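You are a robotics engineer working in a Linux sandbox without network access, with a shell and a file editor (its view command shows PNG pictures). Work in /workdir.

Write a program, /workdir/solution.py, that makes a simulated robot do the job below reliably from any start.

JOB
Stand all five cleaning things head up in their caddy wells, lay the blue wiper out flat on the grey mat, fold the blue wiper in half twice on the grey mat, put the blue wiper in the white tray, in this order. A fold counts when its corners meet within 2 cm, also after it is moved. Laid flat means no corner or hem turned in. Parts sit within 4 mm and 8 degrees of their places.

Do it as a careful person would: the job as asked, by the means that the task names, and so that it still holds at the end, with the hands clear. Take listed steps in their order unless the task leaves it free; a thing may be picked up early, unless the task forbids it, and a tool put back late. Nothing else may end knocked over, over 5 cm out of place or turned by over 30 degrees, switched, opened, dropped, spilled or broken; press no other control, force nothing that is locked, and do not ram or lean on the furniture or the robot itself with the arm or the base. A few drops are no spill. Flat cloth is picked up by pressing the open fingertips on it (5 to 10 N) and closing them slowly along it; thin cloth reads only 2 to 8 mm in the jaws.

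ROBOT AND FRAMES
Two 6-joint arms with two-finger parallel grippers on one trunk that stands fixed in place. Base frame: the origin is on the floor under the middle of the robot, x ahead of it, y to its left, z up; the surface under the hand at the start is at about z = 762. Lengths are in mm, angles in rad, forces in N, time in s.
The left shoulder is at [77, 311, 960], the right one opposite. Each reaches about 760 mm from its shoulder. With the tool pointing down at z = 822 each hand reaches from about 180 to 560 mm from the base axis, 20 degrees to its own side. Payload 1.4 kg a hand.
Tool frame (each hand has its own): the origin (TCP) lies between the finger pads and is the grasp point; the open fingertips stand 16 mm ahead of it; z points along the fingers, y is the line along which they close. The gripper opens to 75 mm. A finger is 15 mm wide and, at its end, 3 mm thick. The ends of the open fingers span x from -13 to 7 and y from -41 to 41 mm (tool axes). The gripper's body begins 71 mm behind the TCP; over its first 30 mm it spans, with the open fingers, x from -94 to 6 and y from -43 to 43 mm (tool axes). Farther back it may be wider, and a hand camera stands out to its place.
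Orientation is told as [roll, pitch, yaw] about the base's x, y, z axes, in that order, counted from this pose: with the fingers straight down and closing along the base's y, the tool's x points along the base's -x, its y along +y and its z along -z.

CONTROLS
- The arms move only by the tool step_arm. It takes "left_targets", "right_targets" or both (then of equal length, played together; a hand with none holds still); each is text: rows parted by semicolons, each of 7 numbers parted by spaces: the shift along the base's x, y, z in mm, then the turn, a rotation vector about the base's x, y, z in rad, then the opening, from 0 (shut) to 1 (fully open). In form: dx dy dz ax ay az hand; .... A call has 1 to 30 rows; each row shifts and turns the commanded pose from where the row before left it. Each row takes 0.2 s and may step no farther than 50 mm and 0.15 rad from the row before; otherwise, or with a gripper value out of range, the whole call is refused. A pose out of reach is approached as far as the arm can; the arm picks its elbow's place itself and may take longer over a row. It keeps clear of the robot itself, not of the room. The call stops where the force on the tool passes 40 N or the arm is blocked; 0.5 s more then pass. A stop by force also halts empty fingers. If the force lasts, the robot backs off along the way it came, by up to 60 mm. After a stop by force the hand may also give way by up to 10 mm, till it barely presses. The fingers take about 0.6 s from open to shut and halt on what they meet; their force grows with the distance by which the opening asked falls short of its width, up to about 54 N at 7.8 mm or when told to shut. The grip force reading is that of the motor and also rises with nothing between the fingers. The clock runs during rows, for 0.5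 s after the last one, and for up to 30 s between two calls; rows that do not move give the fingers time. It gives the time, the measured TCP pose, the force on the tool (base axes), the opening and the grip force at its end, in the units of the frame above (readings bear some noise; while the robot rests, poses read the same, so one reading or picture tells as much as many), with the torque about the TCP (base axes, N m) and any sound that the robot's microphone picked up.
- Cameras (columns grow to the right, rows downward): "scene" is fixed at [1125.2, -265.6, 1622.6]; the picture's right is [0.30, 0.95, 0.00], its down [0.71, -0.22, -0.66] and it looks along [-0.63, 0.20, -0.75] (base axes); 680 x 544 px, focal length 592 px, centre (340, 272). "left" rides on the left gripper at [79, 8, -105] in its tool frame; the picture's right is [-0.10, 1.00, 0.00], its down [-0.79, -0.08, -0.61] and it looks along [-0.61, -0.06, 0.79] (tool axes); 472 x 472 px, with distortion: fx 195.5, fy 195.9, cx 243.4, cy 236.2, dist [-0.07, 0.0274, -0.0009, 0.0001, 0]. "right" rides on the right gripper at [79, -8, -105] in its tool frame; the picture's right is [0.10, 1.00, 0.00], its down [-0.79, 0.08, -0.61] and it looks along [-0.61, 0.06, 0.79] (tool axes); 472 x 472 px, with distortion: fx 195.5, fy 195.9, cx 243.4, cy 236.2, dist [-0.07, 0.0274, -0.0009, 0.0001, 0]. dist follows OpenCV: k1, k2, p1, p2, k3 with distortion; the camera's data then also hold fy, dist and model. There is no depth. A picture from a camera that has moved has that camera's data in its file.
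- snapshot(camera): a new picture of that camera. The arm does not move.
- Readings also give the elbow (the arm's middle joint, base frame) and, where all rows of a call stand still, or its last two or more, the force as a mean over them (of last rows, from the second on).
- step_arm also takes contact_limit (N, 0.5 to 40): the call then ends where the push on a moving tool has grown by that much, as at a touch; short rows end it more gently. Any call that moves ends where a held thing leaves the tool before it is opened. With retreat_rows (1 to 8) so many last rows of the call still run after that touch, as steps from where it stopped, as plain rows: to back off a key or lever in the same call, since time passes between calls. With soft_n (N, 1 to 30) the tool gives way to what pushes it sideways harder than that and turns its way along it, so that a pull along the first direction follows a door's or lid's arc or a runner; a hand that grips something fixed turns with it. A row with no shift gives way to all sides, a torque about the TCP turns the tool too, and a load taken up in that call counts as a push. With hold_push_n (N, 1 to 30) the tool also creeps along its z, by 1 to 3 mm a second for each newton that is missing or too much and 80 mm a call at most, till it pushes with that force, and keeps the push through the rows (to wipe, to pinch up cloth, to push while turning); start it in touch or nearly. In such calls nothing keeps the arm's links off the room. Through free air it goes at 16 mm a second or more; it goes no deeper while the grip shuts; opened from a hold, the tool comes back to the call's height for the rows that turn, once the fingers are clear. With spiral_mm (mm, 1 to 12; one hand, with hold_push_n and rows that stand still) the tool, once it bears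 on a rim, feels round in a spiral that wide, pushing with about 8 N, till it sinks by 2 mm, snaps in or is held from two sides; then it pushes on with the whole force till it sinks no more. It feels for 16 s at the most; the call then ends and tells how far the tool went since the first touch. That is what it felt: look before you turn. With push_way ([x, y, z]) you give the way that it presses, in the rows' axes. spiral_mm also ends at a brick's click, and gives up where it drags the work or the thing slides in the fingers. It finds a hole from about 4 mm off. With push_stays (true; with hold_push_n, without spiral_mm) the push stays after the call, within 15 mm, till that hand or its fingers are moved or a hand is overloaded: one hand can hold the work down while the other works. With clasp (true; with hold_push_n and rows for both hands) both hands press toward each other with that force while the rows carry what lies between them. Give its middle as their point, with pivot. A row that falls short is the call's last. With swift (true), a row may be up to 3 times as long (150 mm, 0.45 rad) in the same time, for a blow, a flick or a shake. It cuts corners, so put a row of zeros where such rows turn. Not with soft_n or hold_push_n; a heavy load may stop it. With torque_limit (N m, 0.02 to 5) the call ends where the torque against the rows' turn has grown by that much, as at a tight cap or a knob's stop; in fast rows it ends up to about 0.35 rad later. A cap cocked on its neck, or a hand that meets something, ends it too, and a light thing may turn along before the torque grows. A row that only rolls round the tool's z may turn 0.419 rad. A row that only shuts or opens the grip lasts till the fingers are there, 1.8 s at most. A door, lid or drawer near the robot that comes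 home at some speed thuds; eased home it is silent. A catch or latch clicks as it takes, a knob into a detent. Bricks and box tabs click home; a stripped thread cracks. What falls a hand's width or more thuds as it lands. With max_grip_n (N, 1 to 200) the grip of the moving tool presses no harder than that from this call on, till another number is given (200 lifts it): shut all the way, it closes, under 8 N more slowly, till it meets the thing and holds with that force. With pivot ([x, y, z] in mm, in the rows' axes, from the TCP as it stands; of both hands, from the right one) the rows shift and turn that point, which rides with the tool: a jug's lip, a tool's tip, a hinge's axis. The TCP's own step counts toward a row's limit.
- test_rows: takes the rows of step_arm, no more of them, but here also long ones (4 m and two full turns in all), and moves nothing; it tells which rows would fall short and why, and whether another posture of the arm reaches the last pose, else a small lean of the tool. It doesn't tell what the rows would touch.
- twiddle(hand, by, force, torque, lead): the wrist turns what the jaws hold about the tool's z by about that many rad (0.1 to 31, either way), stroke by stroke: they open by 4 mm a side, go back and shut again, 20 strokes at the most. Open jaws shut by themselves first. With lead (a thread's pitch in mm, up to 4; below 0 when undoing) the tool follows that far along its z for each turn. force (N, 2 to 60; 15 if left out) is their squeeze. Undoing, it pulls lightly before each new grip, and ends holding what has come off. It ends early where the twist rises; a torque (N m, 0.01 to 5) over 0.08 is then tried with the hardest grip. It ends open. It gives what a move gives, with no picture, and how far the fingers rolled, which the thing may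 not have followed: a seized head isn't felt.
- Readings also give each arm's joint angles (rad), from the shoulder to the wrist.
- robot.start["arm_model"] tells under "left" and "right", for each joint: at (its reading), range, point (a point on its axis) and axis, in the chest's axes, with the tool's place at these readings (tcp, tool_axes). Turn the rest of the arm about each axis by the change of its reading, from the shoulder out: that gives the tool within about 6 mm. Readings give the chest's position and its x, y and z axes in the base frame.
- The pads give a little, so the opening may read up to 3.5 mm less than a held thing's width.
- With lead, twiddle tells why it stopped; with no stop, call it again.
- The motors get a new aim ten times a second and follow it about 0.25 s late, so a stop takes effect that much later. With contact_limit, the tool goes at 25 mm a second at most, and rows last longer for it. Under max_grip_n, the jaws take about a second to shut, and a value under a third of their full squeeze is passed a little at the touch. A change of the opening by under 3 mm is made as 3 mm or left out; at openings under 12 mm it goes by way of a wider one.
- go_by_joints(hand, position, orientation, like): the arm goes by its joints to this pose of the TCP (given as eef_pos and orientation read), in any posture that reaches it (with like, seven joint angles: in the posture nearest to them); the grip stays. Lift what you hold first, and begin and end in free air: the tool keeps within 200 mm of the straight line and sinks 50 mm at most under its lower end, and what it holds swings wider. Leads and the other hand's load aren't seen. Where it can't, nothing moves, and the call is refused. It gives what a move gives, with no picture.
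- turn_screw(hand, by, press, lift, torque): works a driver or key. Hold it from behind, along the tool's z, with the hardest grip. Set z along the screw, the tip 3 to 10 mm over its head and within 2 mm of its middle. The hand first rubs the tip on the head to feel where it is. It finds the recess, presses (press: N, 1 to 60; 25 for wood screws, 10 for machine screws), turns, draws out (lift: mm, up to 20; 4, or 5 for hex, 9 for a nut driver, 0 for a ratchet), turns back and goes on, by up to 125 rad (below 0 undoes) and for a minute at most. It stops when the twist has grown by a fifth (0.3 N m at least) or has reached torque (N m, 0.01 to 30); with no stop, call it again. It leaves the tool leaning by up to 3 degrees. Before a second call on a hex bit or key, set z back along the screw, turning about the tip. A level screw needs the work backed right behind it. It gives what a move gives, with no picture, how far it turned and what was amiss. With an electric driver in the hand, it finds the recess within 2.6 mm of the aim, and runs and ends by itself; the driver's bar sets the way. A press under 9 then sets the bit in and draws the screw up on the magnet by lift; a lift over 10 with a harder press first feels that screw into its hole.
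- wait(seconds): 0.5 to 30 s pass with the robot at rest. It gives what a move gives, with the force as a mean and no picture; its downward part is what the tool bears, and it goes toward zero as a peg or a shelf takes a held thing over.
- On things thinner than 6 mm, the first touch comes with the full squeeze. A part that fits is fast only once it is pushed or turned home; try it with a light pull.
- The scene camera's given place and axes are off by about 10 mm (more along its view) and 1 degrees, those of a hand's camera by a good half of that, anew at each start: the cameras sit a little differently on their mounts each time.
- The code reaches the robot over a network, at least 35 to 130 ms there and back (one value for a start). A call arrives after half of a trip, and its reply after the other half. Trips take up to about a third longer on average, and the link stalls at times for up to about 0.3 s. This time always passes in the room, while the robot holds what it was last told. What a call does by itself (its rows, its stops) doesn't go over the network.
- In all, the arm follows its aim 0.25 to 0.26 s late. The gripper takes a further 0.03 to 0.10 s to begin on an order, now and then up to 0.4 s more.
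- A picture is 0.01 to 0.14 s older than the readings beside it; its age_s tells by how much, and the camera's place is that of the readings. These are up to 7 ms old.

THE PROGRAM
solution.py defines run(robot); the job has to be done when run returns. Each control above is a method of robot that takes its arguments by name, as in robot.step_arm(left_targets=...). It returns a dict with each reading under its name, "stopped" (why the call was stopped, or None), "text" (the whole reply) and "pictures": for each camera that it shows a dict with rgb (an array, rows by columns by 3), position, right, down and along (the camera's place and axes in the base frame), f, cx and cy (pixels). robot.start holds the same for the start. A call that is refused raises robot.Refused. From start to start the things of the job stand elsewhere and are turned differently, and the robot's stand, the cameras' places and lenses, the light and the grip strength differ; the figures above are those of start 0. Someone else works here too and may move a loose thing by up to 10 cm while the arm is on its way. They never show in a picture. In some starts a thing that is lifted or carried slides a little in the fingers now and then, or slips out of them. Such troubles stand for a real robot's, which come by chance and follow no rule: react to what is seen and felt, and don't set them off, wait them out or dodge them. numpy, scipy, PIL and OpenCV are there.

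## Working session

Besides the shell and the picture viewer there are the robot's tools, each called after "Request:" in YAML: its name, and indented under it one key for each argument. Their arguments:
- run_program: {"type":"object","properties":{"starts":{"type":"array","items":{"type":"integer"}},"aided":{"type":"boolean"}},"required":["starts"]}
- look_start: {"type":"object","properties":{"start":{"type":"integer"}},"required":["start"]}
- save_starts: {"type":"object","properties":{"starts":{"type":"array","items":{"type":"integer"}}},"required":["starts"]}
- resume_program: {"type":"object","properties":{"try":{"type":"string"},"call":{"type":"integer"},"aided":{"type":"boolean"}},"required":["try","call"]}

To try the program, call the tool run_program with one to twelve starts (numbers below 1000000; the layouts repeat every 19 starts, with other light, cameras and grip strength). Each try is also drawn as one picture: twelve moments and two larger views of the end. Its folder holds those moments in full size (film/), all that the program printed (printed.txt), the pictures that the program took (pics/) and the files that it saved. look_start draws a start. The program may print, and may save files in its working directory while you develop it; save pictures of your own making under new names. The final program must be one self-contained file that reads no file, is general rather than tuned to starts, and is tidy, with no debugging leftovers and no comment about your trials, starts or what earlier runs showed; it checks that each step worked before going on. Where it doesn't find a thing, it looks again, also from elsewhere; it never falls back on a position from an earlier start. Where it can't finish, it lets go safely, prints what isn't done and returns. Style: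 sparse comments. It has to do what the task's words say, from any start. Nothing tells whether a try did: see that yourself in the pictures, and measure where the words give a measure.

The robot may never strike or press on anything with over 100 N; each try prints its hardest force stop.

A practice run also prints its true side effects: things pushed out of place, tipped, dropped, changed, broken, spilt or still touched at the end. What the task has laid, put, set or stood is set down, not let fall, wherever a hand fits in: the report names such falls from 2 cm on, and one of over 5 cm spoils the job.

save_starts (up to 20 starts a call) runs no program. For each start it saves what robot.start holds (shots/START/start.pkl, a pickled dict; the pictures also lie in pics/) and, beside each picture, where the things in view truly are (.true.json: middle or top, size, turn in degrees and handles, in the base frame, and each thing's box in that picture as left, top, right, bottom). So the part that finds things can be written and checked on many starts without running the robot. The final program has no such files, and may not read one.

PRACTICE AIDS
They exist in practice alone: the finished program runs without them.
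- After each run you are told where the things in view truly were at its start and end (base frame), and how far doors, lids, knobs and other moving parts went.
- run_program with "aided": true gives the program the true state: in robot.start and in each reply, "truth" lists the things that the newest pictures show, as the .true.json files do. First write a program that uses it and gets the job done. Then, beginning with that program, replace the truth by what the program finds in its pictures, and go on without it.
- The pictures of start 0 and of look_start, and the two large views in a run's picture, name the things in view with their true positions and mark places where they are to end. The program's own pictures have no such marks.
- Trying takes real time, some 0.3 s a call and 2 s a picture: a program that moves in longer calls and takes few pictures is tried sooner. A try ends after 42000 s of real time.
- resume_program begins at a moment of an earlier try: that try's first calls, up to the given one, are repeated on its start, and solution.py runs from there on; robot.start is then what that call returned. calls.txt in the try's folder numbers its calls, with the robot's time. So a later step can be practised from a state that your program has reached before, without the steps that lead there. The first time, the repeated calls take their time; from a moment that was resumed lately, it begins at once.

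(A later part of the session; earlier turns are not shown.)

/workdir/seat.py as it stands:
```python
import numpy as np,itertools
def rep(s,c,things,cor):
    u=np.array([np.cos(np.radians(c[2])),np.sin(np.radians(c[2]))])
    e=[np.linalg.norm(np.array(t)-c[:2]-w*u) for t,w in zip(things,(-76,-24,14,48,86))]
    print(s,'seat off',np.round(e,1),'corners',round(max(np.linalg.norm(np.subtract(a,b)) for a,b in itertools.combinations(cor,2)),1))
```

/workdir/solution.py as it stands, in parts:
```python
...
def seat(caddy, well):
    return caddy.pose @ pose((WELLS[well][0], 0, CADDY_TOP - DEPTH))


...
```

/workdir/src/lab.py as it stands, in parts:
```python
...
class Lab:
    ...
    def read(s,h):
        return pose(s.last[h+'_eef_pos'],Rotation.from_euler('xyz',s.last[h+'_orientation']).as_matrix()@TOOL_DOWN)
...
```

View /workdir/v/a.png

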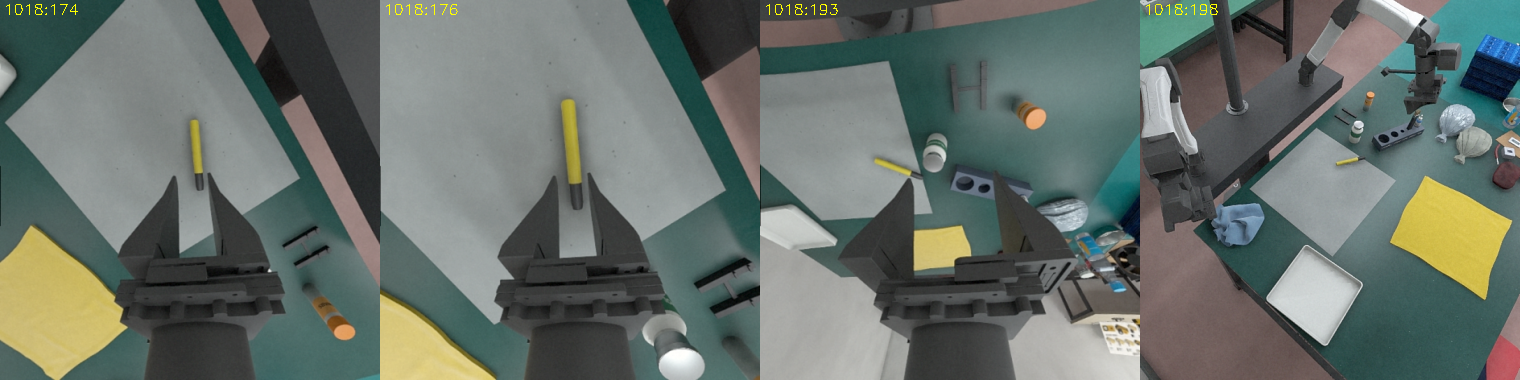

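Request:
run_program:
  starts: [1024,1025,1026,1027,1028,1029,1030,1031,1032,1033,1034,1035]

```text
start 1024: the program ran to its end; ended at 619 s after 349 calls; force stops 0; side effects: none; picture: runs/157_start1024/film.png
truly, at the start (base frame, mm): cleaning caddy middle [456.0, 339.0, 778.0], turned 88.0 degrees; alcohol dispenser middle [394.0, 190.0, 806.0], turned -91.0 degrees; swab tube middle [284.0, 405.0, 803.0], turned 19.0 degrees; flux pen middle [245.0, 265.0, 777.0], turned 1.0 degrees; board brush middle [286.0, 276.0, 776.0], turned 0.0 degrees; cleaning gel bottle middle [368.0, 381.0, 804.0], turned -36.0 degrees; blue wiper middle [293.0, -407.0, 778.0], its own corners [[226.0, -347.0, 761.0], [225.0, -482.0, 761.0], [288.0, -470.0, 781.0], [393.0, -310.0, 761.0]], 30% lying open; grey mat top [405.0, -50.0, 762.0], turned -90.0 degrees; wiper tray top [588.0, -368.0, 764.0], turned -82.0 degrees; white tray middle [588.0, -368.0, 772.0], turned -82.0 degrees; white plastic bag middle [631.0, 561.0, 788.0]
truly, at the end (base frame, mm): cleaning caddy middle [455.0, 339.0, 778.0], turned 88.0 degrees; alcohol dispenser middle [451.0, 262.0, 812.0], turned -79.0 degrees; swab tube middle [454.0, 315.0, 809.0], turned 136.0 degrees; flux pen middle [455.0, 352.0, 826.0], turned 24.0 degrees; board brush middle [457.0, 387.0, 830.0], turned 88.0 degrees; cleaning gel bottle middle [458.0, 424.0, 810.0], turned -38.0 degrees; blue wiper middle [587.0, -367.0, 767.0], its own corners [[649.0, -293.0, 765.0], [652.0, -292.0, 766.0], [654.0, -292.0, 767.0], [650.0, -295.0, 768.0]], 26% lying open; grey mat top [405.0, -50.0, 762.0], turned -90.0 degrees; wiper tray top [588.0, -368.0, 764.0], turned -82.0 degrees; white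 tray middle [588.0, -368.0, 772.0], turned -82.0 degrees
The job is done.

start 1025: the program ran to its end; ended at 2122 s after 1117 calls; force stops 0; side effects: none; picture: runs/157_start1025/film.png
truly, at the start (base frame, mm): cleaning caddy middle [602.0, 141.0, 778.0], turned 5.0 degrees; alcohol dispenser middle [447.0, 157.0, 806.0], turned -103.0 degrees; swab tube middle [250.0, 204.0, 803.0], turned 105.0 degrees; flux pen middle [294.0, 232.0, 777.0], turned 0.0 degrees; board brush middle [336.0, 225.0, 776.0], turned 0.0 degrees; cleaning gel bottle middle [555.0, 218.0, 804.0], turned -17.0 degrees; blue wiper middle [324.0, -412.0, 777.0], its own corners [[278.0, -359.0, 761.0], [263.0, -479.0, 793.0], [315.0, -481.0, 766.0], [412.0, -351.0, 761.0]], 29% lying open; grey mat top [455.0, -100.0, 762.0], turned -90.0 degrees; wiper tray top [618.0, -421.0, 764.0], turned -95.0 degrees; white tray middle [618.0, -421.0, 772.0], turned -95.0 degrees
truly, at the end (base frame, mm): cleaning caddy middle [600.0, 141.0, 778.0], turned 5.0 degrees; alcohol dispenser middle [525.0, 134.0, 812.0], turned -82.0 degrees; swab tube middle [577.0, 139.0, 809.0], turned -144.0 degrees; flux pen middle [615.0, 143.0, 826.0], turned 54.0 degrees; board brush middle [649.0, 146.0, 830.0], turned 5.0 degrees; cleaning gel bottle middle [686.0, 150.0, 810.0], turned -81.0 degrees; blue wiper middle [622.0, -417.0, 767.0], its own corners [[697.0, -357.0, 770.0], [702.0, -358.0, 771.0], [702.0, -357.0, 765.0], [697.0, -357.0, 771.0]], 26% lying open; grey mat top [455.0, -100.0, 762.0], turned -90.0 degrees; wiper tray top [618.0, -421.0, 764.0], turned -95.0 degrees; white tray middle [618.0, -421.0, 772.0], turned -95.0 degrees
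Setback: the first fold came out askew.
Setback: the blue wiper hangs folded.
Setback: the fingers don't hold the blue wiper.
The job is done.

start 1026: the program ran to its end; ended at 677 s after 383 calls; force stops 0; side effects: none; picture: runs/157_start1026/film.png
truly, at the start (base frame, mm): cleaning caddy middle [390.0, 441.0, 778.0], turned -166.0 degrees; alcohol dispenser middle [415.0, 206.0, 806.0], turned 11.0 degrees; swab tube middle [405.0, 326.0, 803.0], turned 45.0 degrees; flux pen middle [266.0, 281.0, 767.0], turned 1.0 degrees; board brush middle [335.0, 279.0, 776.0], turned 3.0 degrees; cleaning gel bottle middle [536.0, 252.0, 804.0], turned 68.0 degrees; blue wiper middle [356.0, -339.0, 783.0], its own corners [[290.0, -286.0, 769.0], [348.0, -405.0, 761.0], [368.0, -409.0, 761.0], [383.0, -223.0, 763.0]], 27% lying open; grey mat top [455.0, -50.0, 762.0], turned -90.0 degrees; wiper tray top [600.0, -375.0, 764.0], turned -90.0 degrees
truly, at the end (base frame, mm): cleaning caddy middle [390.0, 441.0, 778.0], turned -166.0 degrees; alcohol dispenser middle [463.0, 460.0, 812.0], turned 114.0 degrees; swab tube middle [413.0, 446.0, 809.0], turned -122.0 degrees; flux pen middle [376.0, 437.0, 826.0], turned 24.0 degrees; board brush middle [343.0, 429.0, 830.0], turned -166.0 degrees; cleaning gel bottle middle [307.0, 421.0, 810.0], turned -100.0 degrees; blue wiper middle [596.0, -376.0, 767.0], its own corners [[676.0, -318.0, 769.0], [673.0, -314.0, 769.0], [671.0, -314.0, 765.0], [670.0, -322.0, 782.0]], 26% lying open; grey mat top [455.0, -50.0, 762.0], turned -90.0 degrees; wiper tray top [600.0, -375.0, 764.0], turned -90.0 degrees; white tray middle [600.0, -375.0, 772.0], turned -90.0 degrees
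The job is done.

start 1027: the program ran to its end; ended at 762 s after 406 calls; force stops 0; side effects: none; picture: runs/157_start1027/film.png
truly, at the start (base frame, mm): cleaning caddy middle [528.0, 207.0, 779.0], turned 106.0 degrees; alcohol dispenser middle [410.0, 150.0, 806.0], turned -85.0 degrees; swab tube middle [412.0, 240.0, 803.0], turned -127.0 degrees; flux pen middle [236.0, 288.0, 767.0], turned 164.0 degrees; board brush middle [334.0, 226.0, 776.0], turned 0.0 degrees; cleaning gel bottle middle [347.0, 129.0, 804.0], turned -113.0 degrees; blue wiper middle [314.0, -441.0, 784.0], its own corners [[269.0, -379.0, 762.0], [291.0, -492.0, 772.0], [319.0, -508.0, 761.0], [362.0, -343.0, 761.0]], 23% lying open; grey mat top [455.0, -100.0, 762.0], turned -90.0 degrees; wiper tray top [635.0, -425.0, 764.0], turned -83.0 degrees
truly, at the end (base frame, mm): cleaning caddy middle [524.0, 206.0, 779.0], turned 104.0 degrees; alcohol dispenser middle [542.0, 133.0, 814.0], turned -67.0 degrees; swab tube middle [530.0, 183.0, 810.0], turned 158.0 degrees; flux pen middle [521.0, 221.0, 827.0], turned -97.0 degrees; board brush middle [513.0, 253.0, 831.0], turned 104.0 degrees; cleaning gel bottle middle [504.0, 290.0, 810.0], turned -158.0 degrees; blue wiper middle [640.0, -420.0, 767.0], its own corners [[719.0, -356.0, 766.0], [711.0, -361.0, 768.0], [718.0, -360.0, 765.0], [716.0, -363.0, 766.0]], 26% lying open; grey mat top [455.0, -100.0, 762.0], turned -90.0 degrees; wiper tray top [635.0, -425.0, 764.0], turned -83.0 degrees; white tray middle [635.0, -425.0, 772.0], turned -83.0 degrees
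Setback: the blue wiper hangs folded.
The job is done.

start 1028: the program ran to its end; ended at 620 s after 332 calls; force stops 0; side effects: none; picture: runs/157_start1028/film.png
truly, at the start (base frame, mm): cleaning caddy middle [511.0, 219.0, 779.0], turned 111.0 degrees; alcohol dispenser middle [398.0, 198.0, 806.0], turned 71.0 degrees; swab tube middle [390.0, 267.0, 803.0], turned -8.0 degrees; flux pen middle [243.0, 273.0, 777.0], turned -3.0 degrees; board brush middle [286.0, 275.0, 776.0], turned 0.0 degrees; cleaning gel bottle middle [275.0, 395.0, 804.0], turned 141.0 degrees; blue wiper middle [301.0, -392.0, 778.0], its own corners [[234.0, -342.0, 761.0], [266.0, -470.0, 788.0], [317.0, -462.0, 772.0], [351.0, -276.0, 761.0]], 30% lying open; grey mat top [405.0, -50.0, 762.0], turned -90.0 degrees; wiper tray top [571.0, -380.0, 764.0], turned -95.0 degrees; white tray middle [571.0, -380.0, 772.0], turned -95.0 degrees; white plastic bag middle [631.0, 560.0, 788.0]
truly, at the end (base frame, mm): cleaning caddy middle [510.0, 219.0, 779.0], turned 111.0 degrees; alcohol dispenser middle [537.0, 149.0, 814.0], turned 18.0 degrees; swab tube middle [519.0, 196.0, 810.0], turned 29.0 degrees; flux pen middle [506.0, 232.0, 827.0], turned 77.0 degrees; board brush middle [493.0, 265.0, 831.0], turned 111.0 degrees; cleaning gel bottle middle [479.0, 299.0, 810.0], turned 14.0 degrees; blue wiper middle [575.0, -362.0, 766.0], its own corners [[647.0, -300.0, 765.0], [650.0, -298.0, 766.0], [654.0, -298.0, 767.0], [649.0, -302.0, 768.0]], 27% lying open; grey mat top [405.0, -50.0, 762.0], turned -90.0 degrees; wiper tray top [575.0, -382.0, 764.0], turned -96.0 degrees; white tray middle [575.0, -382.0, 772.0], turned -96.0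 degrees
The job is done.

start 1029: the program ran to its end; ended at 602 s after 337 calls; force stops 0; side effects: none; picture: runs/157_start1029/film.png
truly, at the start (base frame, mm): cleaning caddy middle [514.0, 508.0, 778.0], turned 103.0 degrees; alcohol dispenser middle [524.0, 282.0, 806.0], turned -141.0 degrees; swab tube middle [413.0, 513.0, 803.0], turned -1.0 degrees; flux pen middle [347.0, 408.0, 767.0], turned 15.0 degrees; board brush middle [293.0, 379.0, 776.0], turned 3.0 degrees; cleaning gel bottle middle [409.0, 344.0, 804.0], turned 85.0 degrees; blue wiper middle [289.0, -260.0, 779.0], its own corners [[230.0, -208.0, 761.0], [260.0, -343.0, 761.0], [331.0, -325.0, 774.0], [337.0, -153.0, 761.0]], 27% lying open; grey mat top [405.0, 50.0, 762.0], turned -90.0 degrees; wiper tray top [628.0, -277.0, 764.0], turned -88.0 degrees
truly, at the end (base frame, mm): cleaning caddy middle [512.0, 508.0, 778.0], turned 104.0 degrees; alcohol dispenser middle [530.0, 433.0, 812.0], turned -127.0 degrees; swab tube middle [518.0, 485.0, 809.0], turned 29.0 degrees; flux pen middle [508.0, 521.0, 826.0], turned 103.0 degrees; board brush middle [500.0, 555.0, 830.0], turned 104.0 degrees; cleaning gel bottle middle [491.0, 591.0, 810.0], turned 38.0 degrees; blue wiper middle [630.0, -269.0, 767.0], its own corners [[697.0, -200.0, 765.0], [698.0, -201.0, 765.0], [700.0, -196.0, 766.0], [698.0, -199.0, 769.0]], 27% lying open; grey mat top [405.0, 50.0, 762.0], turned -90.0 degrees; wiper tray top [628.0, -277.0, 764.0], turned -88.0 degrees; white tray middle [628.0, -277.0, 772.0], turned -88.0 degrees
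The job is done.

start 1030: the program ran to its end; ended at 601 s after 340 calls; force stops 0; side effects: none; picture: runs/157_start1030/film.png
truly, at the start (base frame, mm): cleaning caddy middle [582.0, 373.0, 778.0], turned -88.0 degrees; alcohol dispenser middle [486.0, 301.0, 806.0], turned -71.0 degrees; swab tube middle [471.0, 513.0, 803.0], turned -132.0 degrees; flux pen middle [312.0, 366.0, 767.0], turned -5.0 degrees; board brush middle [386.0, 375.0, 776.0], turned 0.0 degrees; cleaning gel bottle middle [721.0, 378.0, 804.0], turned -149.0 degrees; blue wiper middle [402.0, -250.0, 780.0], its own corners [[353.0, -205.0, 762.0], [352.0, -314.0, 782.0], [437.0, -320.0, 772.0], [475.0, -178.0, 761.0]], 25% lying open; grey mat top [505.0, 50.0, 762.0], turned -90.0 degrees; wiper tray top [668.0, -267.0, 764.0], turned -86.0 degrees; white tray middle [668.0, -267.0, 772.0], turned -86.0 degrees
truly, at the end (base frame, mm): cleaning caddy middle [577.0, 373.0, 778.0], turned -86.0 degrees; alcohol dispenser middle [571.0, 448.0, 812.0], turned -41.0 degrees; swab tube middle [576.0, 398.0, 809.0], turned -127.0 degrees; flux pen middle [578.0, 359.0, 826.0], turned 75.0 degrees; board brush middle [580.0, 324.0, 830.0], turned 94.0 degrees; cleaning gel bottle middle [583.0, 287.0, 810.0], turned -146.0 degrees; blue wiper middle [669.0, -253.0, 767.0], its own corners [[728.0, -177.0, 765.0], [729.0, -177.0, 765.0], [732.0, -176.0, 766.0], [730.0, -179.0, 768.0]], 26% lying open; grey mat top [505.0, 50.0, 762.0], turned -90.0 degrees; wiper tray top [668.0, -267.0, 764.0], turned -86.0 degrees; white tray middle [668.0, -267.0, 772.0], turned -86.0 degrees
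The job is done.

start 1031: the program ran to its end; ended at 734 s after 415 calls; force stops 0; side effects: none; picture: runs/157_start1031/film.png
truly, at the start (base frame, mm): cleaning caddy middle [617.0, 363.0, 778.0], turned 118.0 degrees; alcohol dispenser middle [532.0, 200.0, 808.0], turned 84.0 degrees; swab tube middle [348.0, 455.0, 803.0], turned -98.0 degrees; flux pen middle [433.0, 408.0, 767.0], turned 12.0 degrees; board brush middle [386.0, 326.0, 776.0], turned 0.0 degrees; cleaning gel bottle middle [488.0, 325.0, 804.0], turned 19.0 degrees; blue wiper middle [406.0, -305.0, 781.0], its own corners [[349.0, -243.0, 763.0], [373.0, -376.0, 776.0], [420.0, -378.0, 782.0], [451.0, -212.0, 761.0]], 26% lying open; grey mat top [505.0, 0.0, 762.0], turned -90.0 degrees; wiper tray top [650.0, -325.0, 764.0], turned -90.0 degrees; white tray middle [650.0, -325.0, 772.0], turned -90.0 degrees
truly, at the end (base frame, mm): cleaning caddy middle [610.0, 360.0, 778.0], turned 114.0 degrees; alcohol dispenser middle [641.0, 291.0, 812.0], turned 142.0 degrees; swab tube middle [621.0, 338.0, 809.0], turned -118.0 degrees; flux pen middle [604.0, 373.0, 826.0], turned -40.0 degrees; board brush middle [591.0, 403.0, 830.0], turned 114.0 degrees; cleaning gel bottle middle [575.0, 439.0, 810.0], turned 58.0 degrees; blue wiper middle [650.0, -325.0, 769.0], its own corners [[722.0, -267.0, 765.0], [723.0, -268.0, 765.0], [723.0, -250.0, 765.0], [714.0, -250.0, 767.0]], 25% lying open; grey mat top [505.0, 0.0, 762.0], turned -90.0 degrees; wiper tray top [650.0, -325.0, 764.0], turned -90.0 degrees; white tray middle [650.0, -325.0, 772.0], turned -90.0 degrees
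The job is done.

start 1032: the program ran to its end; ended at 671 s after 383 calls; force stops 0; side effects: none; picture: runs/157_start1032/film.png
truly, at the start (base frame, mm): cleaning caddy middle [584.0, 328.0, 778.0], turned 80.0 degrees; alcohol dispenser middle [381.0, 247.0, 806.0], turned -101.0 degrees; swab tube middle [445.0, 327.0, 803.0], turned 68.0 degrees; flux pen middle [197.0, 372.0, 768.0], turned -179.0 degrees; board brush middle [283.0, 325.0, 776.0], turned -1.0 degrees; cleaning gel bottle middle [290.0, 440.0, 804.0], turned 176.0 degrees; blue wiper middle [300.0, -296.0, 782.0], its own corners [[245.0, -243.0, 761.0], [271.0, -364.0, 768.0], [301.0, -360.0, 782.0], [360.0, -226.0, 760.0]], 27% lying open; grey mat top [405.0, 0.0, 762.0], turned -90.0 degrees; wiper tray top [564.0, -329.0, 764.0], turned -85.0 degrees; white tray middle [564.0, -329.0, 772.0], turned -85.0 degrees
truly, at the end (base frame, mm): cleaning caddy middle [581.0, 328.0, 778.0], turned 81.0 degrees; alcohol dispenser middle [568.0, 252.0, 812.0], turned -49.0 degrees; swab tube middle [578.0, 305.0, 809.0], turned 43.0 degrees; flux pen middle [583.0, 341.0, 826.0], turned -79.0 degrees; board brush middle [589.0, 375.0, 830.0], turned 80.0 degrees; cleaning gel bottle middle [595.0, 412.0, 810.0], turned 136.0 degrees; blue wiper middle [555.0, -333.0, 767.0], its own corners [[613.0, -254.0, 765.0], [614.0, -253.0, 765.0], [614.0, -250.0, 766.0], [612.0, -259.0, 768.0]], 26% lying open; grey mat top [405.0, 0.0, 762.0], turned -90.0 degrees; wiper tray top [564.0, -329.0, 764.0], turned -85.0 degrees; white tray middle [564.0, -329.0, 772.0], turned -85.0 degrees
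The job is done.

start 1033: the program ran to its end; ended at 4108 s after 1984 calls; force stops 0; side effects: none; picture: runs/157_start1033/film.png
truly, at the start (base frame, mm): cleaning caddy middle [527.0, 471.0, 778.0], turned -147.0 degrees; alcohol dispenser middle [405.0, 338.0, 806.0], turned -57.0 degrees; swab tube middle [371.0, 465.0, 803.0], turned -90.0 degrees; flux pen middle [244.0, 432.0, 777.0], turned 0.0 degrees; board brush middle [288.0, 425.0, 776.0], turned -3.0 degrees; cleaning gel bottle middle [229.0, 342.0, 804.0], turned -93.0 degrees; blue wiper middle [313.0, -239.0, 779.0], its own corners [[264.0, -199.0, 761.0], [279.0, -318.0, 770.0], [318.0, -296.0, 789.0], [380.0, -165.0, 761.0]], 27% lying open; grey mat top [405.0, 100.0, 762.0], turned -90.0 degrees; wiper tray top [618.0, -209.0, 764.0], turned -77.0 degrees
truly, at the end (base frame, mm): cleaning caddy middle [525.0, 470.0, 778.0], turned -147.0 degrees; alcohol dispenser middle [587.0, 512.0, 812.0], turned -40.0 degrees; swab tube middle [544.0, 483.0, 809.0], turned -137.0 degrees; flux pen middle [512.0, 463.0, 826.0], turned 0.0 degrees; board brush middle [485.0, 444.0, 830.0], turned 33.0 degrees; cleaning gel bottle middle [452.0, 423.0, 810.0], turned -91.0 degrees; blue wiper middle [619.0, -211.0, 768.0], its own corners [[677.0, -134.0, 765.0], [673.0, -134.0, 765.0], [682.0, -135.0, 776.0], [678.0, -133.0, 767.0]], 27% lying open; grey mat top [405.0, 100.0, 762.0], turned -90.0 degrees; wiper tray top [618.0, -209.0, 764.0], turned -77.0 degrees; white tray middle [618.0, -209.0, 772.0], turned -77.0 degrees
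Setback: the second fold came out askew.
Setback: the hands can't get at the blue wiper.
Setback: the blue wiper doesn't lie folded in the tray.
Setback: the second fold came out askew.
Setback: the hands can't get at the blue wiper.
The job is done.

start 1034: the program ran to its end; ended at 909 s after 550 calls; force stops 0; side effects: none; picture: runs/157_start1034/film.png
truly, at the start (base frame, mm): cleaning caddy middle [611.0, 398.0, 778.0], turned -58.0 degrees; alcohol dispenser middle [416.0, 303.0, 806.0], turned -81.0 degrees; swab tube middle [417.0, 563.0, 803.0], turned -175.0 degrees; flux pen middle [265.0, 374.0, 767.0], turned 3.0 degrees; board brush middle [339.0, 380.0, 776.0], turned 4.0 degrees; cleaning gel bottle middle [345.0, 492.0, 804.0], turned 33.0 degrees; blue wiper middle [346.0, -326.0, 778.0], its own corners [[289.0, -260.0, 761.0], [323.0, -385.0, 763.0], [345.0, -394.0, 788.0], [391.0, -211.0, 761.0]], 28% lying open; grey mat top [455.0, 50.0, 762.0], turned -90.0 degrees; wiper tray top [631.0, -288.0, 764.0], turned -89.0 degrees
truly, at the end (base frame, mm): cleaning caddy middle [608.0, 398.0, 778.0], turned -58.0 degrees; alcohol dispenser middle [567.0, 463.0, 812.0], turned -124.0 degrees; swab tube middle [596.0, 419.0, 809.0], turned 143.0 degrees; flux pen middle [616.0, 387.0, 826.0], turned -32.0 degrees; board brush middle [633.0, 358.0, 830.0], turned 122.0 degrees; cleaning gel bottle middle [655.0, 326.0, 810.0], turned 66.0 degrees; blue wiper middle [623.0, -286.0, 767.0], its own corners [[690.0, -213.0, 776.0], [688.0, -213.0, 765.0], [687.0, -214.0, 767.0], [689.0, -210.0, 768.0]], 26% lying open; grey mat top [455.0, 50.0, 762.0], turned -90.0 degrees; wiper tray top [631.0, -288.0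, 764.0], turned -89.0 degrees; white tray middle [631.0, -288.0, 772.0], turned -89.0 degrees
Setback: the flux pen doesn't go into its well.
Setback: the alcohol dispenser has slipped out of the fingers.
The job is done.

start 1035: the program ran to its end; ended at 1008 s after 511 calls; force stops 0; side effects: none; picture: runs/157_start1035/film.png
truly, at the start (base frame, mm): cleaning caddy middle [579.0, 476.0, 778.0], turned 77.0 degrees; alcohol dispenser middle [437.0, 350.0, 806.0], turned -117.0 degrees; swab tube middle [455.0, 484.0, 803.0], turned -92.0 degrees; flux pen middle [294.0, 432.0, 777.0], turned 0.0 degrees; board brush middle [336.0, 426.0, 776.0], turned 0.0 degrees; cleaning gel bottle middle [435.0, 537.0, 804.0], turned -179.0 degrees; blue wiper middle [342.0, -263.0, 778.0], its own corners [[303.0, -215.0, 766.0], [286.0, -331.0, 761.0], [356.0, -329.0, 803.0], [406.0, -142.0, 761.0]], 32% lying open; grey mat top [455.0, 100.0, 762.0], turned -90.0 degrees; wiper tray top [611.0, -238.0, 764.0], turned -89.0 degrees
truly, at the end (base frame, mm): cleaning caddy middle [578.0, 476.0, 778.0], turned 77.0 degrees; alcohol dispenser middle [561.0, 401.0, 812.0], turned -25.0 degrees; swab tube middle [573.0, 453.0, 809.0], turned -61.0 degrees; flux pen middle [581.0, 489.0, 826.0], turned 90.0 degrees; board brush middle [588.0, 522.0, 830.0], turned 77.0 degrees; cleaning gel bottle middle [598.0, 560.0, 810.0], turned -87.0 degrees; blue wiper middle [617.0, -229.0, 770.0], its own corners [[679.0, -159.0, 765.0], [681.0, -164.0, 765.0], [684.0, -155.0, 765.0], [684.0, -162.0, 775.0]], 25% lying open; grey mat top [455.0, 100.0, 762.0], turned -90.0 degrees; wiper tray top [611.0, -238.0, 764.0], turned -89.0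 degrees; white tray middle [611.0, -238.0, 772.0], turned -89.0 degrees
Setback: the blue wiper hangs folded.
Setback: the blue wiper hangs folded.
The job is done.
```

```bash
cd /workdir && cmp solution.py old/final_156.py && echo same && python3 - <<'EOF'
exec(open('/workdir/seat.py').read())
rep(1024,(455,339,88),[(451,262),(454,315),(455,352),(457,387),(458,424)],[[649,-293,765],[652,-292,766],[654,-292,767],[650,-295,768]])
rep(1025,(600,141,5),[(525,134),(577,139),(615,143),(649,146),(686,150)],[[697,-357,770],[702,-358,771],[702,-357,765],[697,-357,771]])
rep(1026,(390,441,-166),[(463,460),(413,446),(376,437),(343,429),(307,421)],[[676,-318,769],[673,-314,769],[671,-314,765],[670,-322,782]])
rep(1027,(524,206,104),[(542,133),(530,183),(521,221),(513,253),(504,290)],[[719,-356,766],[711,-361,768],[718,-360,765],[716,-363,766]])
rep(1028,(510,219,111),[(537,149),(519,196),(506,232),(493,265),(479,299)],[[647,-300,765],[650,-298,766],[654,-298,767],[649,-302,768]])
rep(1029,(512,508,104),[(530,433),(518,485),(508,521),(500,555),(491,591)],[[697,-200,765],[698,-201,765],[700,-196,766],[698,-199,769]])
rep(1030,(577,373,-86),[(571,448),(576,398),(578,359),(580,324),(583,287)],[[728,-177,765],[729,-177,765],[732,-176,766],[730,-179,768]])
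rep(1031,(610,360,114),[(641,291),(621,338),(604,373),(591,403),(575,439)],[[722,-267,765],[723,-268,765],[723,-250,765],[714,-250,767]])
rep(1032,(581,328,81),[(568,252),(578,305),(583,341),(589,375),(595,412)],[[613,-254,765],[614,-253,765],[614,-250,766],[612,-259,768]])
rep(1033,(525,470,-147),[(587,512),(544,483),(512,463),(485,444),(452,423)],[[677,-134,765],[673,-134,765],[682,-135,776],[678,-133,767]])
rep(1034,(608,398,-58),[(567,463),(596,419),(616,387),(633,358),(655,326)],[[690,-213,776],[688,-213,765],[687,-214,767],[689,-210,768]])
rep(1035,(578,476,77),[(561,401),(573,453),(581,489),(588,522),(598,560)],[[679,-159,765],[681,-164,765],[684,-155,765],[684,-162,775]])
EOF
sed -i "s/for f in sorted(glob.glob(d+'\/pics\/\*_scene.png')):/for f in sorted(glob.glob(d+'\/pics\/*_scene.png'),key=lambda f:int(f.split('\/')[-1].split('_')[0])):/; s/f.split('\/')\[-1\]\[:3\]/f.split('\/')[-1].split('_')[0]/" flat.py; python3 flat.py 157
```

```text
same
1024 seat off [1.7 0.2 1.1 0.3 0.9] corners 5.5
1025 seat off [0.8 0.9 1.3 1.4 1.5] corners 7.8
1026 seat off [1.  0.9 0.7 0.6 0.9] corners 18.8
1027 seat off [0.8 0.3 1.5 0.7 1. ] corners 9.6
1028 seat off [1.  0.7 1.  1.2 0.3] corners 7.5
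1029 seat off [1.3 0.3 0.8 0.6 0.5] corners 5.5
1030 seat off [1.1 1.3 0.  1.2 0.2] corners 4.2
1031 seat off [0.4 1.2 0.4 1.  0.4] corners 20.2
1032 seat off [1.5 1.  0.8 0.6 1.1] corners 9.4
1033 seat off [1.8 1.1 1.4 0.3 0.9] corners 14.2
1034 seat off [0.9 1.  1.  0.8 1.7] corners 11.2
1035 seat off [1.  0.6 0.7 1.1 0.7] corners 12.2
```

View /workdir/v/a.png

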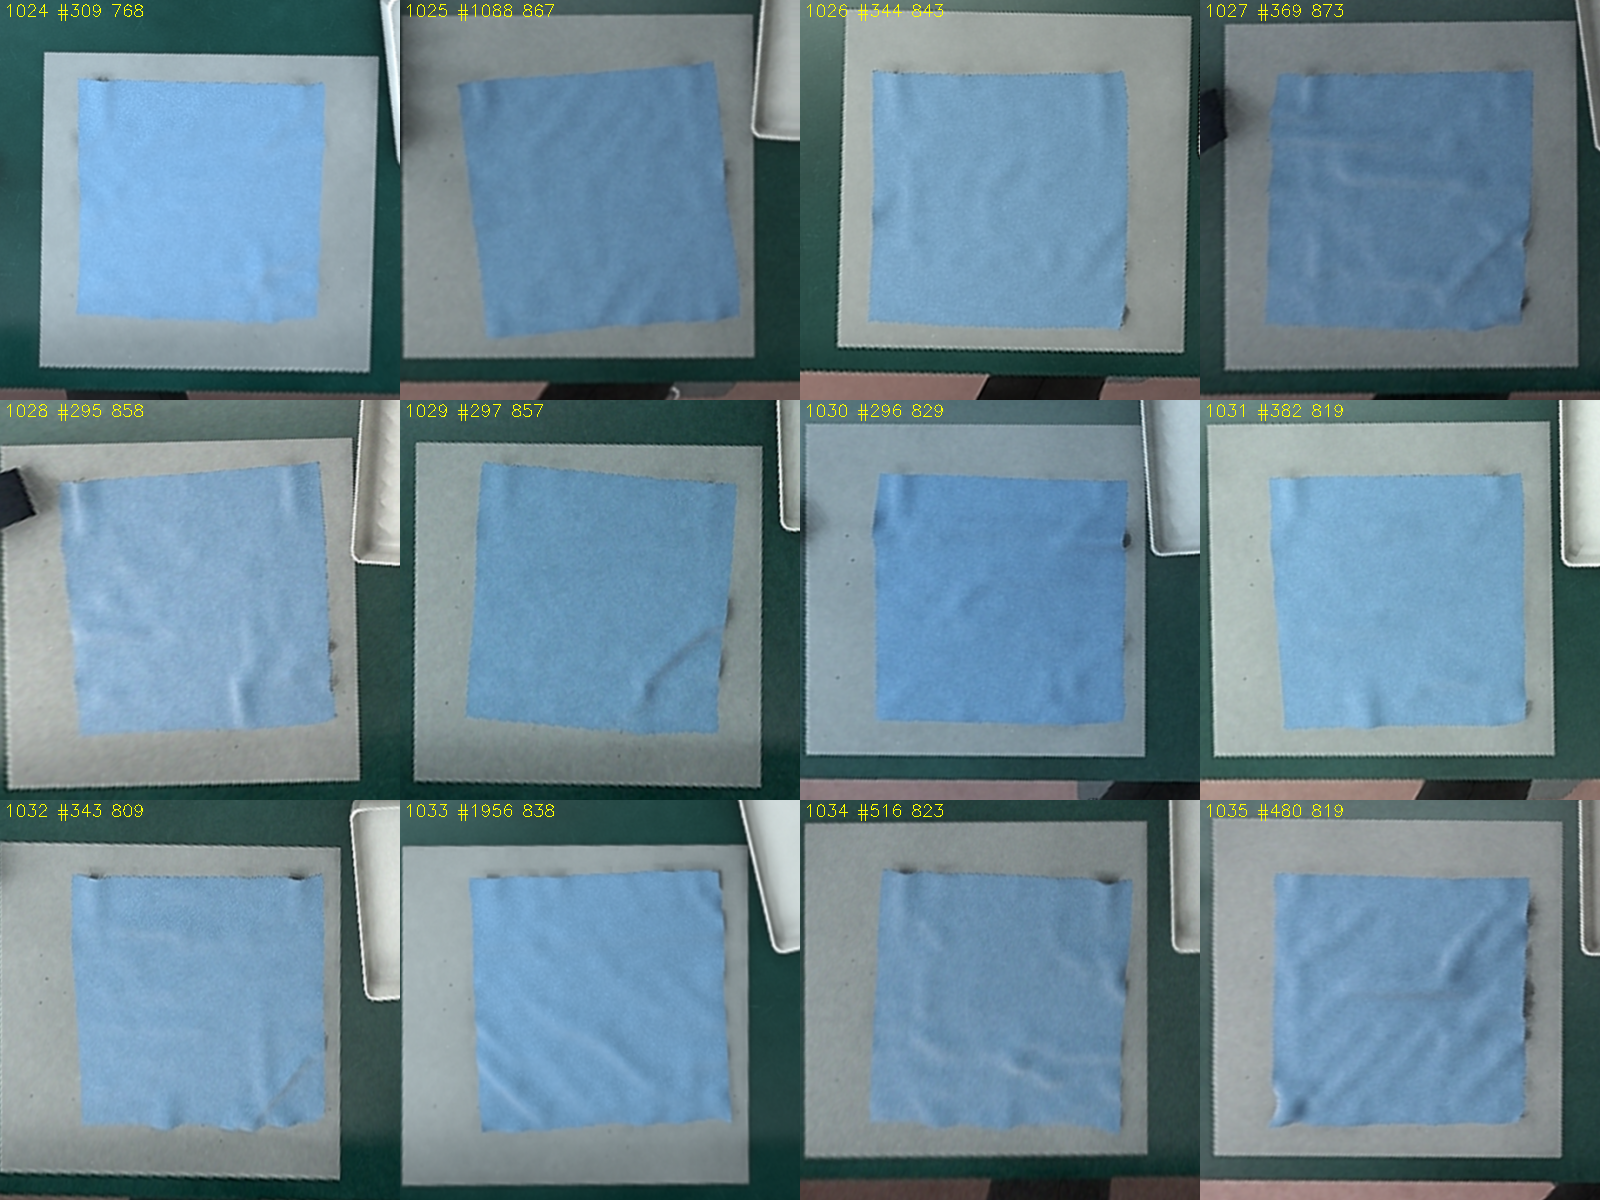

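```bash
cd /workdir && cat src/folds.py; cat src/main.py
```

```text
def blade(tip, course, pitch, gap=0.0, flip=0.0):
    """The hand on its side, pointing along the course, with its lower fingertip at this point; then turned over about x."""
    T = at_tip(vec(*tip), rot(-flip * X) @ tool_pose((0, 0, 0), course - np.pi / 2, np.pi / 2 - pitch, course)[:3, :3])
    return shifted(T, gap / 2 * T[:3, 1])


def frame_at(point, left):
    return pose(point, rot((bearing(left) - np.pi / 2) * Z))


def shadows(view, corners):
    """Over 1 where a shadow on the packet shows the top layer's hem well inside the left edge, or its corner turned in."""
    frame = frame_at(corners[2], np.cross(Z, corners[2] - corners[3]))
    shade = lambda x, y: np.log(1 + view.sample(view.project(apply(frame, -x[..., None] * X - y[..., None] * Y))).sum(-1))
    runs = np.linspace(12, 118, 40)
    lines = np.array([depth + slope * runs for depth in range(13, 45) for slope in np.linspace(-0.1, 0.1, 15) if depth + 147 * slope > 6])
    line = np.median((shade(runs, lines - 4) + shade(runs, lines + 3)) / 2 - shade(runs, lines), axis=1).max()
    corner = shade(*np.mgrid[3:32, 3:32])
    log("NOTE shadows %.3f %.2f" % (line, np.median(corner) - corner.min()))  #DBG
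    return max(line / 0.03, (np.median(corner) - corner.min()) / 0.45)


class Folder(Wiper):
    """Folds the blue wiper and puts it away."""

    COURSES = (1.15, 1.3, 1.45, 1.57)

    def __init__(self, rig):
        super().__init__(rig)
        self.stage, self.setbacks = 0, [0] * 4

    def passable(self, *errors):
        """Whether these errors, as shares of their limits, are small enough; limits that are missed time after time ease a little."""
        return max(errors) < 1 + 0.12 * np.clip(self.setbacks[self.stage] - 1, 0, 3)

    @staticmethod
    def lying_down(tip):
        return [blade(tip + shift, *rest) for shift, *rest in ((8 * Z, 0.35, 0.6), (vec(4, 0, 6), 0.45, 0.55, 66))]

    @staticmethod
    def furrow(far_right, course):
        """The lower finger's way along under the strip's right end."""
        spots = (((-130, 20, 4), 0.8, 0.52), ((-129, 18, 3), course, 0.44), ((-63, 18, 3), course, 0.44), ((-60, 25, 4), course, 0.44))
        return [far_right @ blade(*spot, 66) for spot in spots]

    def fold_once(self):
        """Lays the wiper down doubled, with the crease toward the robot; the right hand's lower finger stays under it."""
        rig, arm = self.rig, self.right
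        corners = np.array([(x, y, 0) for x in (-15, 137) for y in (-149, 149)])
        places = itertools.product(self.COURSES[:3], (0.1, 0.2, 0), (15, 25, 5, -5, -20), (375, 350, 400))
        ends = ((course, pose((x, self.mat[1] + dy, MAT_TOP), rot(turn * Z))) for course, turn, dy, x in places)
        ends = [end for course, end in ends if self.on_mat(apply(end, corners), 10)
                and rig.allows({arm: end @ (self.lying_down(-128 * Y) + self.furrow(pose((140, -158, 0)), course))}, 4, gap=66)]
        self.lift_ridge(0.507)
        self.lay_doubled(self.sideways, SIDE / 2 - 14, ends)
        frame = frame_at(vec(*tip_of(arm.aim)[:2], MAT_TOP), self.left.tip - arm.tip)
        self.slip_off(self.left)
        rig.park(self.left)
        shut, opened = frame @ self.lying_down(0 * Y)
        rig.move({arm: shut}, 10)
        rig.play({arm: between(shut, opened, 8)}, {arm: np.linspace(0, 66 / 75, 9)[1:]})
        STATE["tag"] = "half"; rig.look("right")  #DBG
        sheet = self.glance(MAT_TOP + 2)
        expected = (np.abs(apply(inv(frame), sheet.GRID)[..., :2] - (62, 127)) < (SIDE / 4, SIDE / 2)).all(-1)
        sheet.blue[expected & ~sheet.shown] = 1
        sheet.trace()
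        size, _, blunt = sheet.misfit(SIDE, SIDE / 2)
        pairs(self, 1); log("NOTE misfit", round(size), round(_), blunt.round(), self.on_mat(), (arm.tip - self.mat * Y).round(), round(bearing(frame[:3, 0]), 2))  #DBG
        if not (self.passable(size / 25, *blunt[1:] / 18) and self.on_mat(margin=-12)):
            raise Trouble("the first fold came out askew")

    def slide(self, poses, lag=0 * Z):
        """Feels for the mat with the lower finger and slides it along there."""
        rig, arm = self.rig, self.right
        self.holds[arm] = None
        for _ in range(4):
            rig.move({arm: shifted(arm.pushing(poses[0], -1.2 * Z), lag)}, 7)
            sunk = MAT_TOP + 3 + lag[2] - arm.tip[2]
            if sunk < 1.5:
                break
            lag = lag - min(sunk, 6) * Z
        if not rig.move({arm: [shifted(arm.pushing(T, -1.2 * Z), lag) for T in poses[1:]]}, 7):
            raise Trouble("the finger doesn't get under the blue wiper")
        STATE["tag"] = "under"; log("NOTE under", arm.tip - tip_of(poses[-1]), arm.force, lag)  #DBG

    def clamp(self, T):
        """Shuts the hand on what lies on its lower finger."""
        rig, arm = self.rig, self.right
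        shut = shifted(T, 15 * Z - arm.opening * 75 / 2 * T[:3, 1])
        shut = at_tip(tip_of(shut), shut[:3, :3] @ rot(0.05 * X))
        rig.play({arm: between(arm.aim, shut, 7)}, {arm: np.linspace(arm.opening, 0, 8)[1:]})
        rig.grip({arm: 0.0})
        STATE["tag"] = "shut"; rig.look("right"); log("NOTE clamp", arm.gap)  #DBG
        self.check_holds()

    def plough(self):
        """Slides the lower finger from the crease to beyond the middle of the strip's right end, and clamps it there."""
        rig, arm = self.rig, self.right
        _, far_right, far_left, _ = self.sheet.quad()
        frame = frame_at(far_right, far_left - far_right)
        course = max(self.COURSES, key=lambda course: min(1, rig.clearance({arm: self.furrow(frame, course)}, 66).min()))
        hem = lambda sheet: sheet.edge_point(apply(frame, 25 * Y), frame[:3, 0]) @ frame[:3, 0]
        poses, before = self.furrow(frame, course), hem(self.sheet)
        try:
            if pin := self.choose({self.left: easiest(self.left, apply(frame, vec(-70, 140, 3)))}):
                self.press(pin)
            self.slide(poses)
            rig.look("right")  #DBG
        finally:
            rig.park(self.left)
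        STATE["tag"] = "end"  #DBG
        pushed = np.clip(hem(self.glance(MAT_TOP + 2)) - before, 0, 30)
        log("NOTE pushed", bool(pin), round(hem(self.sheet) - before, 1))  #DBG
        self.clamp(poses[-1])
        return frame @ pose(pushed * vec(1, 0.45, 0)), course

    def trailing(self, left):
        """The frame of the two corners at the strip's trailing end, going by its crease."""
        sheet = self.glance(MAT_TOP + 2)
        sheet.clear((sheet.GRID - self.right.tip) @ left < 100)
        STATE["tag"] = "drawn"  #DBG
        sheet.refine(self.close_view(self.left, sheet.middle + 30 * left), sheet.middle + 30 * left, 160)
        self.rig.park(self.left)
        near_right, _, far_left, near_left = sheet.quad()
        frame = frame_at(near_left, near_left - near_right) @ pose(146 * X)
        pairs(self, "drawn"); LOG[-1]["frame"] = frame; log("NOTE trailing", apply(inv(frame), far_left).round(), sheet.misfit(SIDE, SIDE)[2].round())  #DBG
        seen = apply(inv(frame), far_left)
        if not self.passable(norm(seen) / 14, np.linalg.norm(sheet.ring - far_left, axis=1).min() / 16):
            raise Trouble("the first fold came out askew")
        # Where even the outer corner falls short, the other one falls shorter.
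        return frame @ pose(np.clip(seen * (2, 0.7, 0), (-9, 0, 0), (0, 5, 0)))

    def fold_again(self):
        """Clamps the strip's right end, draws the strip within reach and turns the end over like a page."""
        rig, arm = self.rig, self.right
        frame, course = self.plough()
        x, depth, _ = apply(inv(frame), arm.tip)
        if x < -80:
            raise Trouble("the finger doesn't get under the blue wiper")
        turn = ((-252, 42, 0.6), (-219, 58, 1.2), (-174, 62, 1.55), (-124, 62, 1.55), (-66, 50, 1.3), (-3 - depth, 22, 1.1))
        arc = lambda frame: [frame @ blade((x, y, z), course, 0.47, 0, flip) for y, z, flip in turn]
        back = next((back for back in range(0, 170, 10) if arm.reaches(arc(frame @ pose((SIDE - 28 - back) * Y))[-3:], 0).all()), 170)
        log("NOTE course", course, "back", back, "x", round(x), round(depth)); LOG[-1]["clamp"] = (x, depth)  #DBG
        if back:
            self.carry({arm: [frame @ blade((x, y, 36), course, 0.47) for y in (25, 30 - back)]}, 14)
        frame = self.trailing(frame[:3, 1])
        self.carry({arm: arc(frame)}, 15)
        rig.settle({arm: arc(frame)[-1]}, 2, 2)
        STATE["tag"] = "arc"; rig.look("scene"); log("NOTE arc", apply(inv(frame), arm.tip))  #DBG
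        rig.play({arm: leaned(arm, between(arm.aim, shifted(arm.aim, 30 * frame[:3, 1] + 12 * Z), 5))}, {arm: np.linspace(0.15, 0.7, 5)})
        self.withdraw(arm)
        neat = self.folded()
        log("NOTE quad", apply(inv(frame), self.sheet.quad())[:, :2].round().astype(int).tolist())  #DBG
        if not (neat and self.on_mat(margin=-12) and self.passable(*np.abs(apply(inv(frame), self.sheet.quad()[2]) - 1.5 * Y) / 11)):
            raise Trouble("the second fold came out askew")

    def close_view(self, arm, point):
        rig, way = self.rig, bearing(point - arm.chain.base)
        poses = (tool_pose(point, way / 2, lean, way) @ pose((-30, 0, -distance)) for distance in (110, 160, 210) for lean in np.arange(0, 1.1, 0.05))
        goal = next((T for T in poses if rig.allows({arm: [T]}, 30 if self.holds else 15, gap=75)), None)
        if goal is None:
            return rig.look("scene")
        rig.travel(arm, goal, 1.0)
        rig.wait(0.5)
        return rig.learn(arm)

    def folded(self, z=MAT_TOP + 4):
        sheet = self.survey(z)
        STATE["tag"] = "packet"  #DBG
        view = self.close_view(self.right, sheet.middle)
        sheet.refine(view, sheet.middle, 150)
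        size, stray, blunt = sheet.misfit(SIDE / 2, SIDE / 2)
        pairs(self, 2); log("NOTE misfit", round(size), round(stray), blunt.round(), self.on_mat())  #DBG
        return self.passable(size / 17, stray / 14, *blunt / (18, 18, 10.5, 18), shadows(view, sheet.quad() + (z + 1.5 - MAT_TOP) * Z))

    def scoop(self, wanted):
        """Clamps all four layers of the packet at its second crease, with the hand as near to this course as there is room."""
        rig, arm = self.rig, self.right
        near_right, far_right, far_left, near_left = self.sheet.quad()
        frame = frame_at((near_right + far_right) / 2, far_left + near_left - far_right - near_right)
        courses = sorted((0.85, 1.0, *self.COURSES), key=lambda course: abs(course - wanted))
        for pitch, course in itertools.product((0.39, 0.46, 0.53), courses):
            way = [frame @ blade(((depth - 44) / np.tan(max(course, 1.15)), depth, 2), course, pitch, 66) for depth in (-20, -10, 47)]
            if rig.allows({arm: way}, 3, gap=66):
                break
        else:
            raise Trouble("there is no room to take the folded wiper")
        log("NOTE scoop", pitch, course)  #DBG
        rig.travel(arm, shifted(way[0], 50 * Z), 66 / 75)
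        self.slide(way, self.lower({arm: way[0]})[arm])
        rig.look("right")  #DBG
        self.clamp(way[-1])
        return frame[:3, 1], course

    def put_away(self):
        """Trails the packet low, crease first, over the tray's rim and draws the finger out from under it."""
        rig, arm = self.rig, self.right
        rig.park()
        tray = locate_tray(rig)
        tray = pose(vec(*tray[:2, 3], TABLE + 4), rot(wrap(4 * bearing(tray[:3, 0])) / 4 * Z))
        held = lambda frame, spot, course, flip=0.5: frame @ blade(spot, course, 0, 0, flip)
        # The hand turns the packet so that its open edges trail, as far as the wrist allows.
        turned = lambda frame, spots, most: next((c for c in np.arange(most, 0.6, -0.05) if arm.reaches([held(frame, spot, c) for spot in spots]).all()), 0.6)
        final = turned(tray, ((0, 185, 30), (0, -50, 30)), 1.25)
        left, course = self.scoop(final - 0.05)
        start, gate, final = vec(*arm.tip[:2], MAT_TOP), apply(tray, 185 * Y), min(final, course + 0.1)
        spots = [start + share * level(gate - start) + 35 * Z for share in (0.3, 0.65)]
        self.carry({arm: [held(frame_at(start, left), (0, -15, 35), course),
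                          *(held(np.eye(4), spot, turned(np.eye(4), [spot], course + bearing(start - gate) - np.pi / 2)) for spot in spots),
                          held(tray, (0, 185, 40), final), held(tray, (0, 135, 42), final)]}, 16)
        STATE["tag"] = "gate"; rig.look("scene")  #DBG
        self.carry({arm: [held(tray, (0, 90, 42), final), held(tray, (0, 45, 38), final)]}, 16)
        ring = apply(inv(tray), self.glance(TABLE + 27).ring)
        tip = apply(inv(tray), arm.tip)
        x = np.clip(tip[0] - (ring[:, 0].min() + ring[:, 0].max()) / 2, -25, 25)
        y = np.clip(tip[1] - ring[:, 1].max() + max(72, np.ptp(ring[:, 1]) / 2), -62, 0)
        log("NOTE over rim", tip.round(), ring[:, :2].min(0), ring[:, :2].max(0), round(x), round(y), course, round(final, 2))  #DBG
        ways = ({arm: [held(tray, (x, y, 22), final, flip), held(tray, (x - 25, y - 55, 46), final, flip)]} for flip in (0.5, 0.65, 0.8, 0.95))
        down, out = self.first_allowed(ways, None, 6)[arm]
        self.carry({arm: down}, 14)
        STATE["tag"] = "down"; rig.look("scene")  #DBG
        rig.play({arm: leaned(arm, between(down, out, 8))}, {arm: 0.35})
        self.withdraw(arm)
        if not (self.folded(TABLE + 8) and self.in_tray()):
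            raise Trouble("the blue wiper doesn't lie folded in the tray")

    def in_tray(self):
        ring = apply(inv(self.rig.solids["tray"].pose), self.sheet.ring)[:, :2]
        log("NOTE in tray", ring.min(0), ring.max(0))  #DBG
        return np.abs(ring).max() < 118

    def finish(self):
        """Goes through the stages, and begins anew where the folds have come apart."""
        stages, again = (self.spread, self.fold_once, self.fold_again, self.put_away), False
        if self.stage == 2: self.glance(MAT_TOP + 2); self.holds[self.right] = None  #DBG
        elif self.stage == 3: self.folded()  #DBG
        elif self.stage: self.survey()  #DBG
        while self.stage < len(stages):
            checkpoint(self.rig, "stage%d" % self.stage, stage=self.stage, layered=self.layered)  #DBG
            try:
                stages[self.stage]()
                self.stage += 1
            except Trouble as trouble:
                print(f"Setback: {trouble}.")
                log("TROUBLE SETBACK", trouble, why())  #DBG
                self.let_go()
                self.setbacks[self.stage] += 1
                if sum(self.setbacks) > 12 or not self.stage:
                    raise
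                worth_a_look, again = self.stage == 3 and not again, False
                with suppress(Trouble):
                    again = worth_a_look and self.folded()
                if again:
                    self.stage += int(self.in_tray())
                elif worth_a_look and self.in_tray() and self.rig.reply["t"] > 0.85 * PATIENCE:
                    raise
                else:
                    self.stage, self.layered, self.doubled = 0, self.stage > 1, self.stage == 1
def prepare(rig):
    """Finds the mat and the tray, and measures both arms against the mat."""
    if not rig.find_mat():
        rig.park()
        if not rig.find_mat():
            raise Trouble("the grey mat isn't in sight")
    rig.park(rig.left)
    for arm in (rig.right, rig.left):
        rig.calibrate(arm)
        e = arm.error; log(arm.side, len(arm.sightings), len(arm.tips), np.degrees(e[:6]), e[6:9], np.degrees(e[9:12]), e[12:15], np.degrees(e[15:18]))  #DBG
        rig.park(arm)
    locate_tray(rig)
    checkpoint(rig, "cal")  #DBG


def work(rig, undone):
    """Does the job, striking each step off the list once the pictures show it done."""
    if not RESUME: prepare(rig)  #DBG
    if "stage" not in STATE.get("more", {}): left = Stower(rig).stow_all(); log("LEFT", left); seats(rig)  #DBG
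    else: left = []  #DBG
    """  #DBG
    prepare(rig)
    left = Stower(rig).stow_all()
    """  #DBG
    if left:
        raise Trouble("not in the caddy: " + ", ".join(left))
    del undone[0]
    folder = Folder(rig)
    folder.__dict__.update(STATE.get("more", {}))  #DBG
    try:
        folder.finish()
        while log("NOTE DONE") or rig.reply["t"] < CYCLE: folder.stage, folder.layered = 0, True; folder.finish()  #DBG
    finally:
        del undone[:folder.stage]


def run(robot):
    undone = ["standing the cleaning things in their wells", "laying the blue wiper out flat", "the first fold",
              "the second fold", "putting the blue wiper in the tray"]
    rig, STATE["more"] = restore(robot) if RESUME else (Rig(Spy(robot)), {})  #DBG
    """  #DBG
    rig = Rig(robot)
    """  #DBG
    try:
        work(rig, undone)
    except (Trouble, robot.Refused) as trouble:
        print(f"Stopped: {trouble}.")
        log("TROUBLE END", trouble, why())  #DBG
        with suppress(Trouble, robot.Refused):
            rig.park()
    except Late: log("TROUBLE LATE")  #DBG
    except Exception: import traceback; log(traceback.format_exc()[-700:]); print("EXCEPTION")  #DBG
    log("NOTE END", len(undone)); dump(rig)  #DBG
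    print("Not done: " + "; ".join(undone) + "." if undone else "The job is done.")
```

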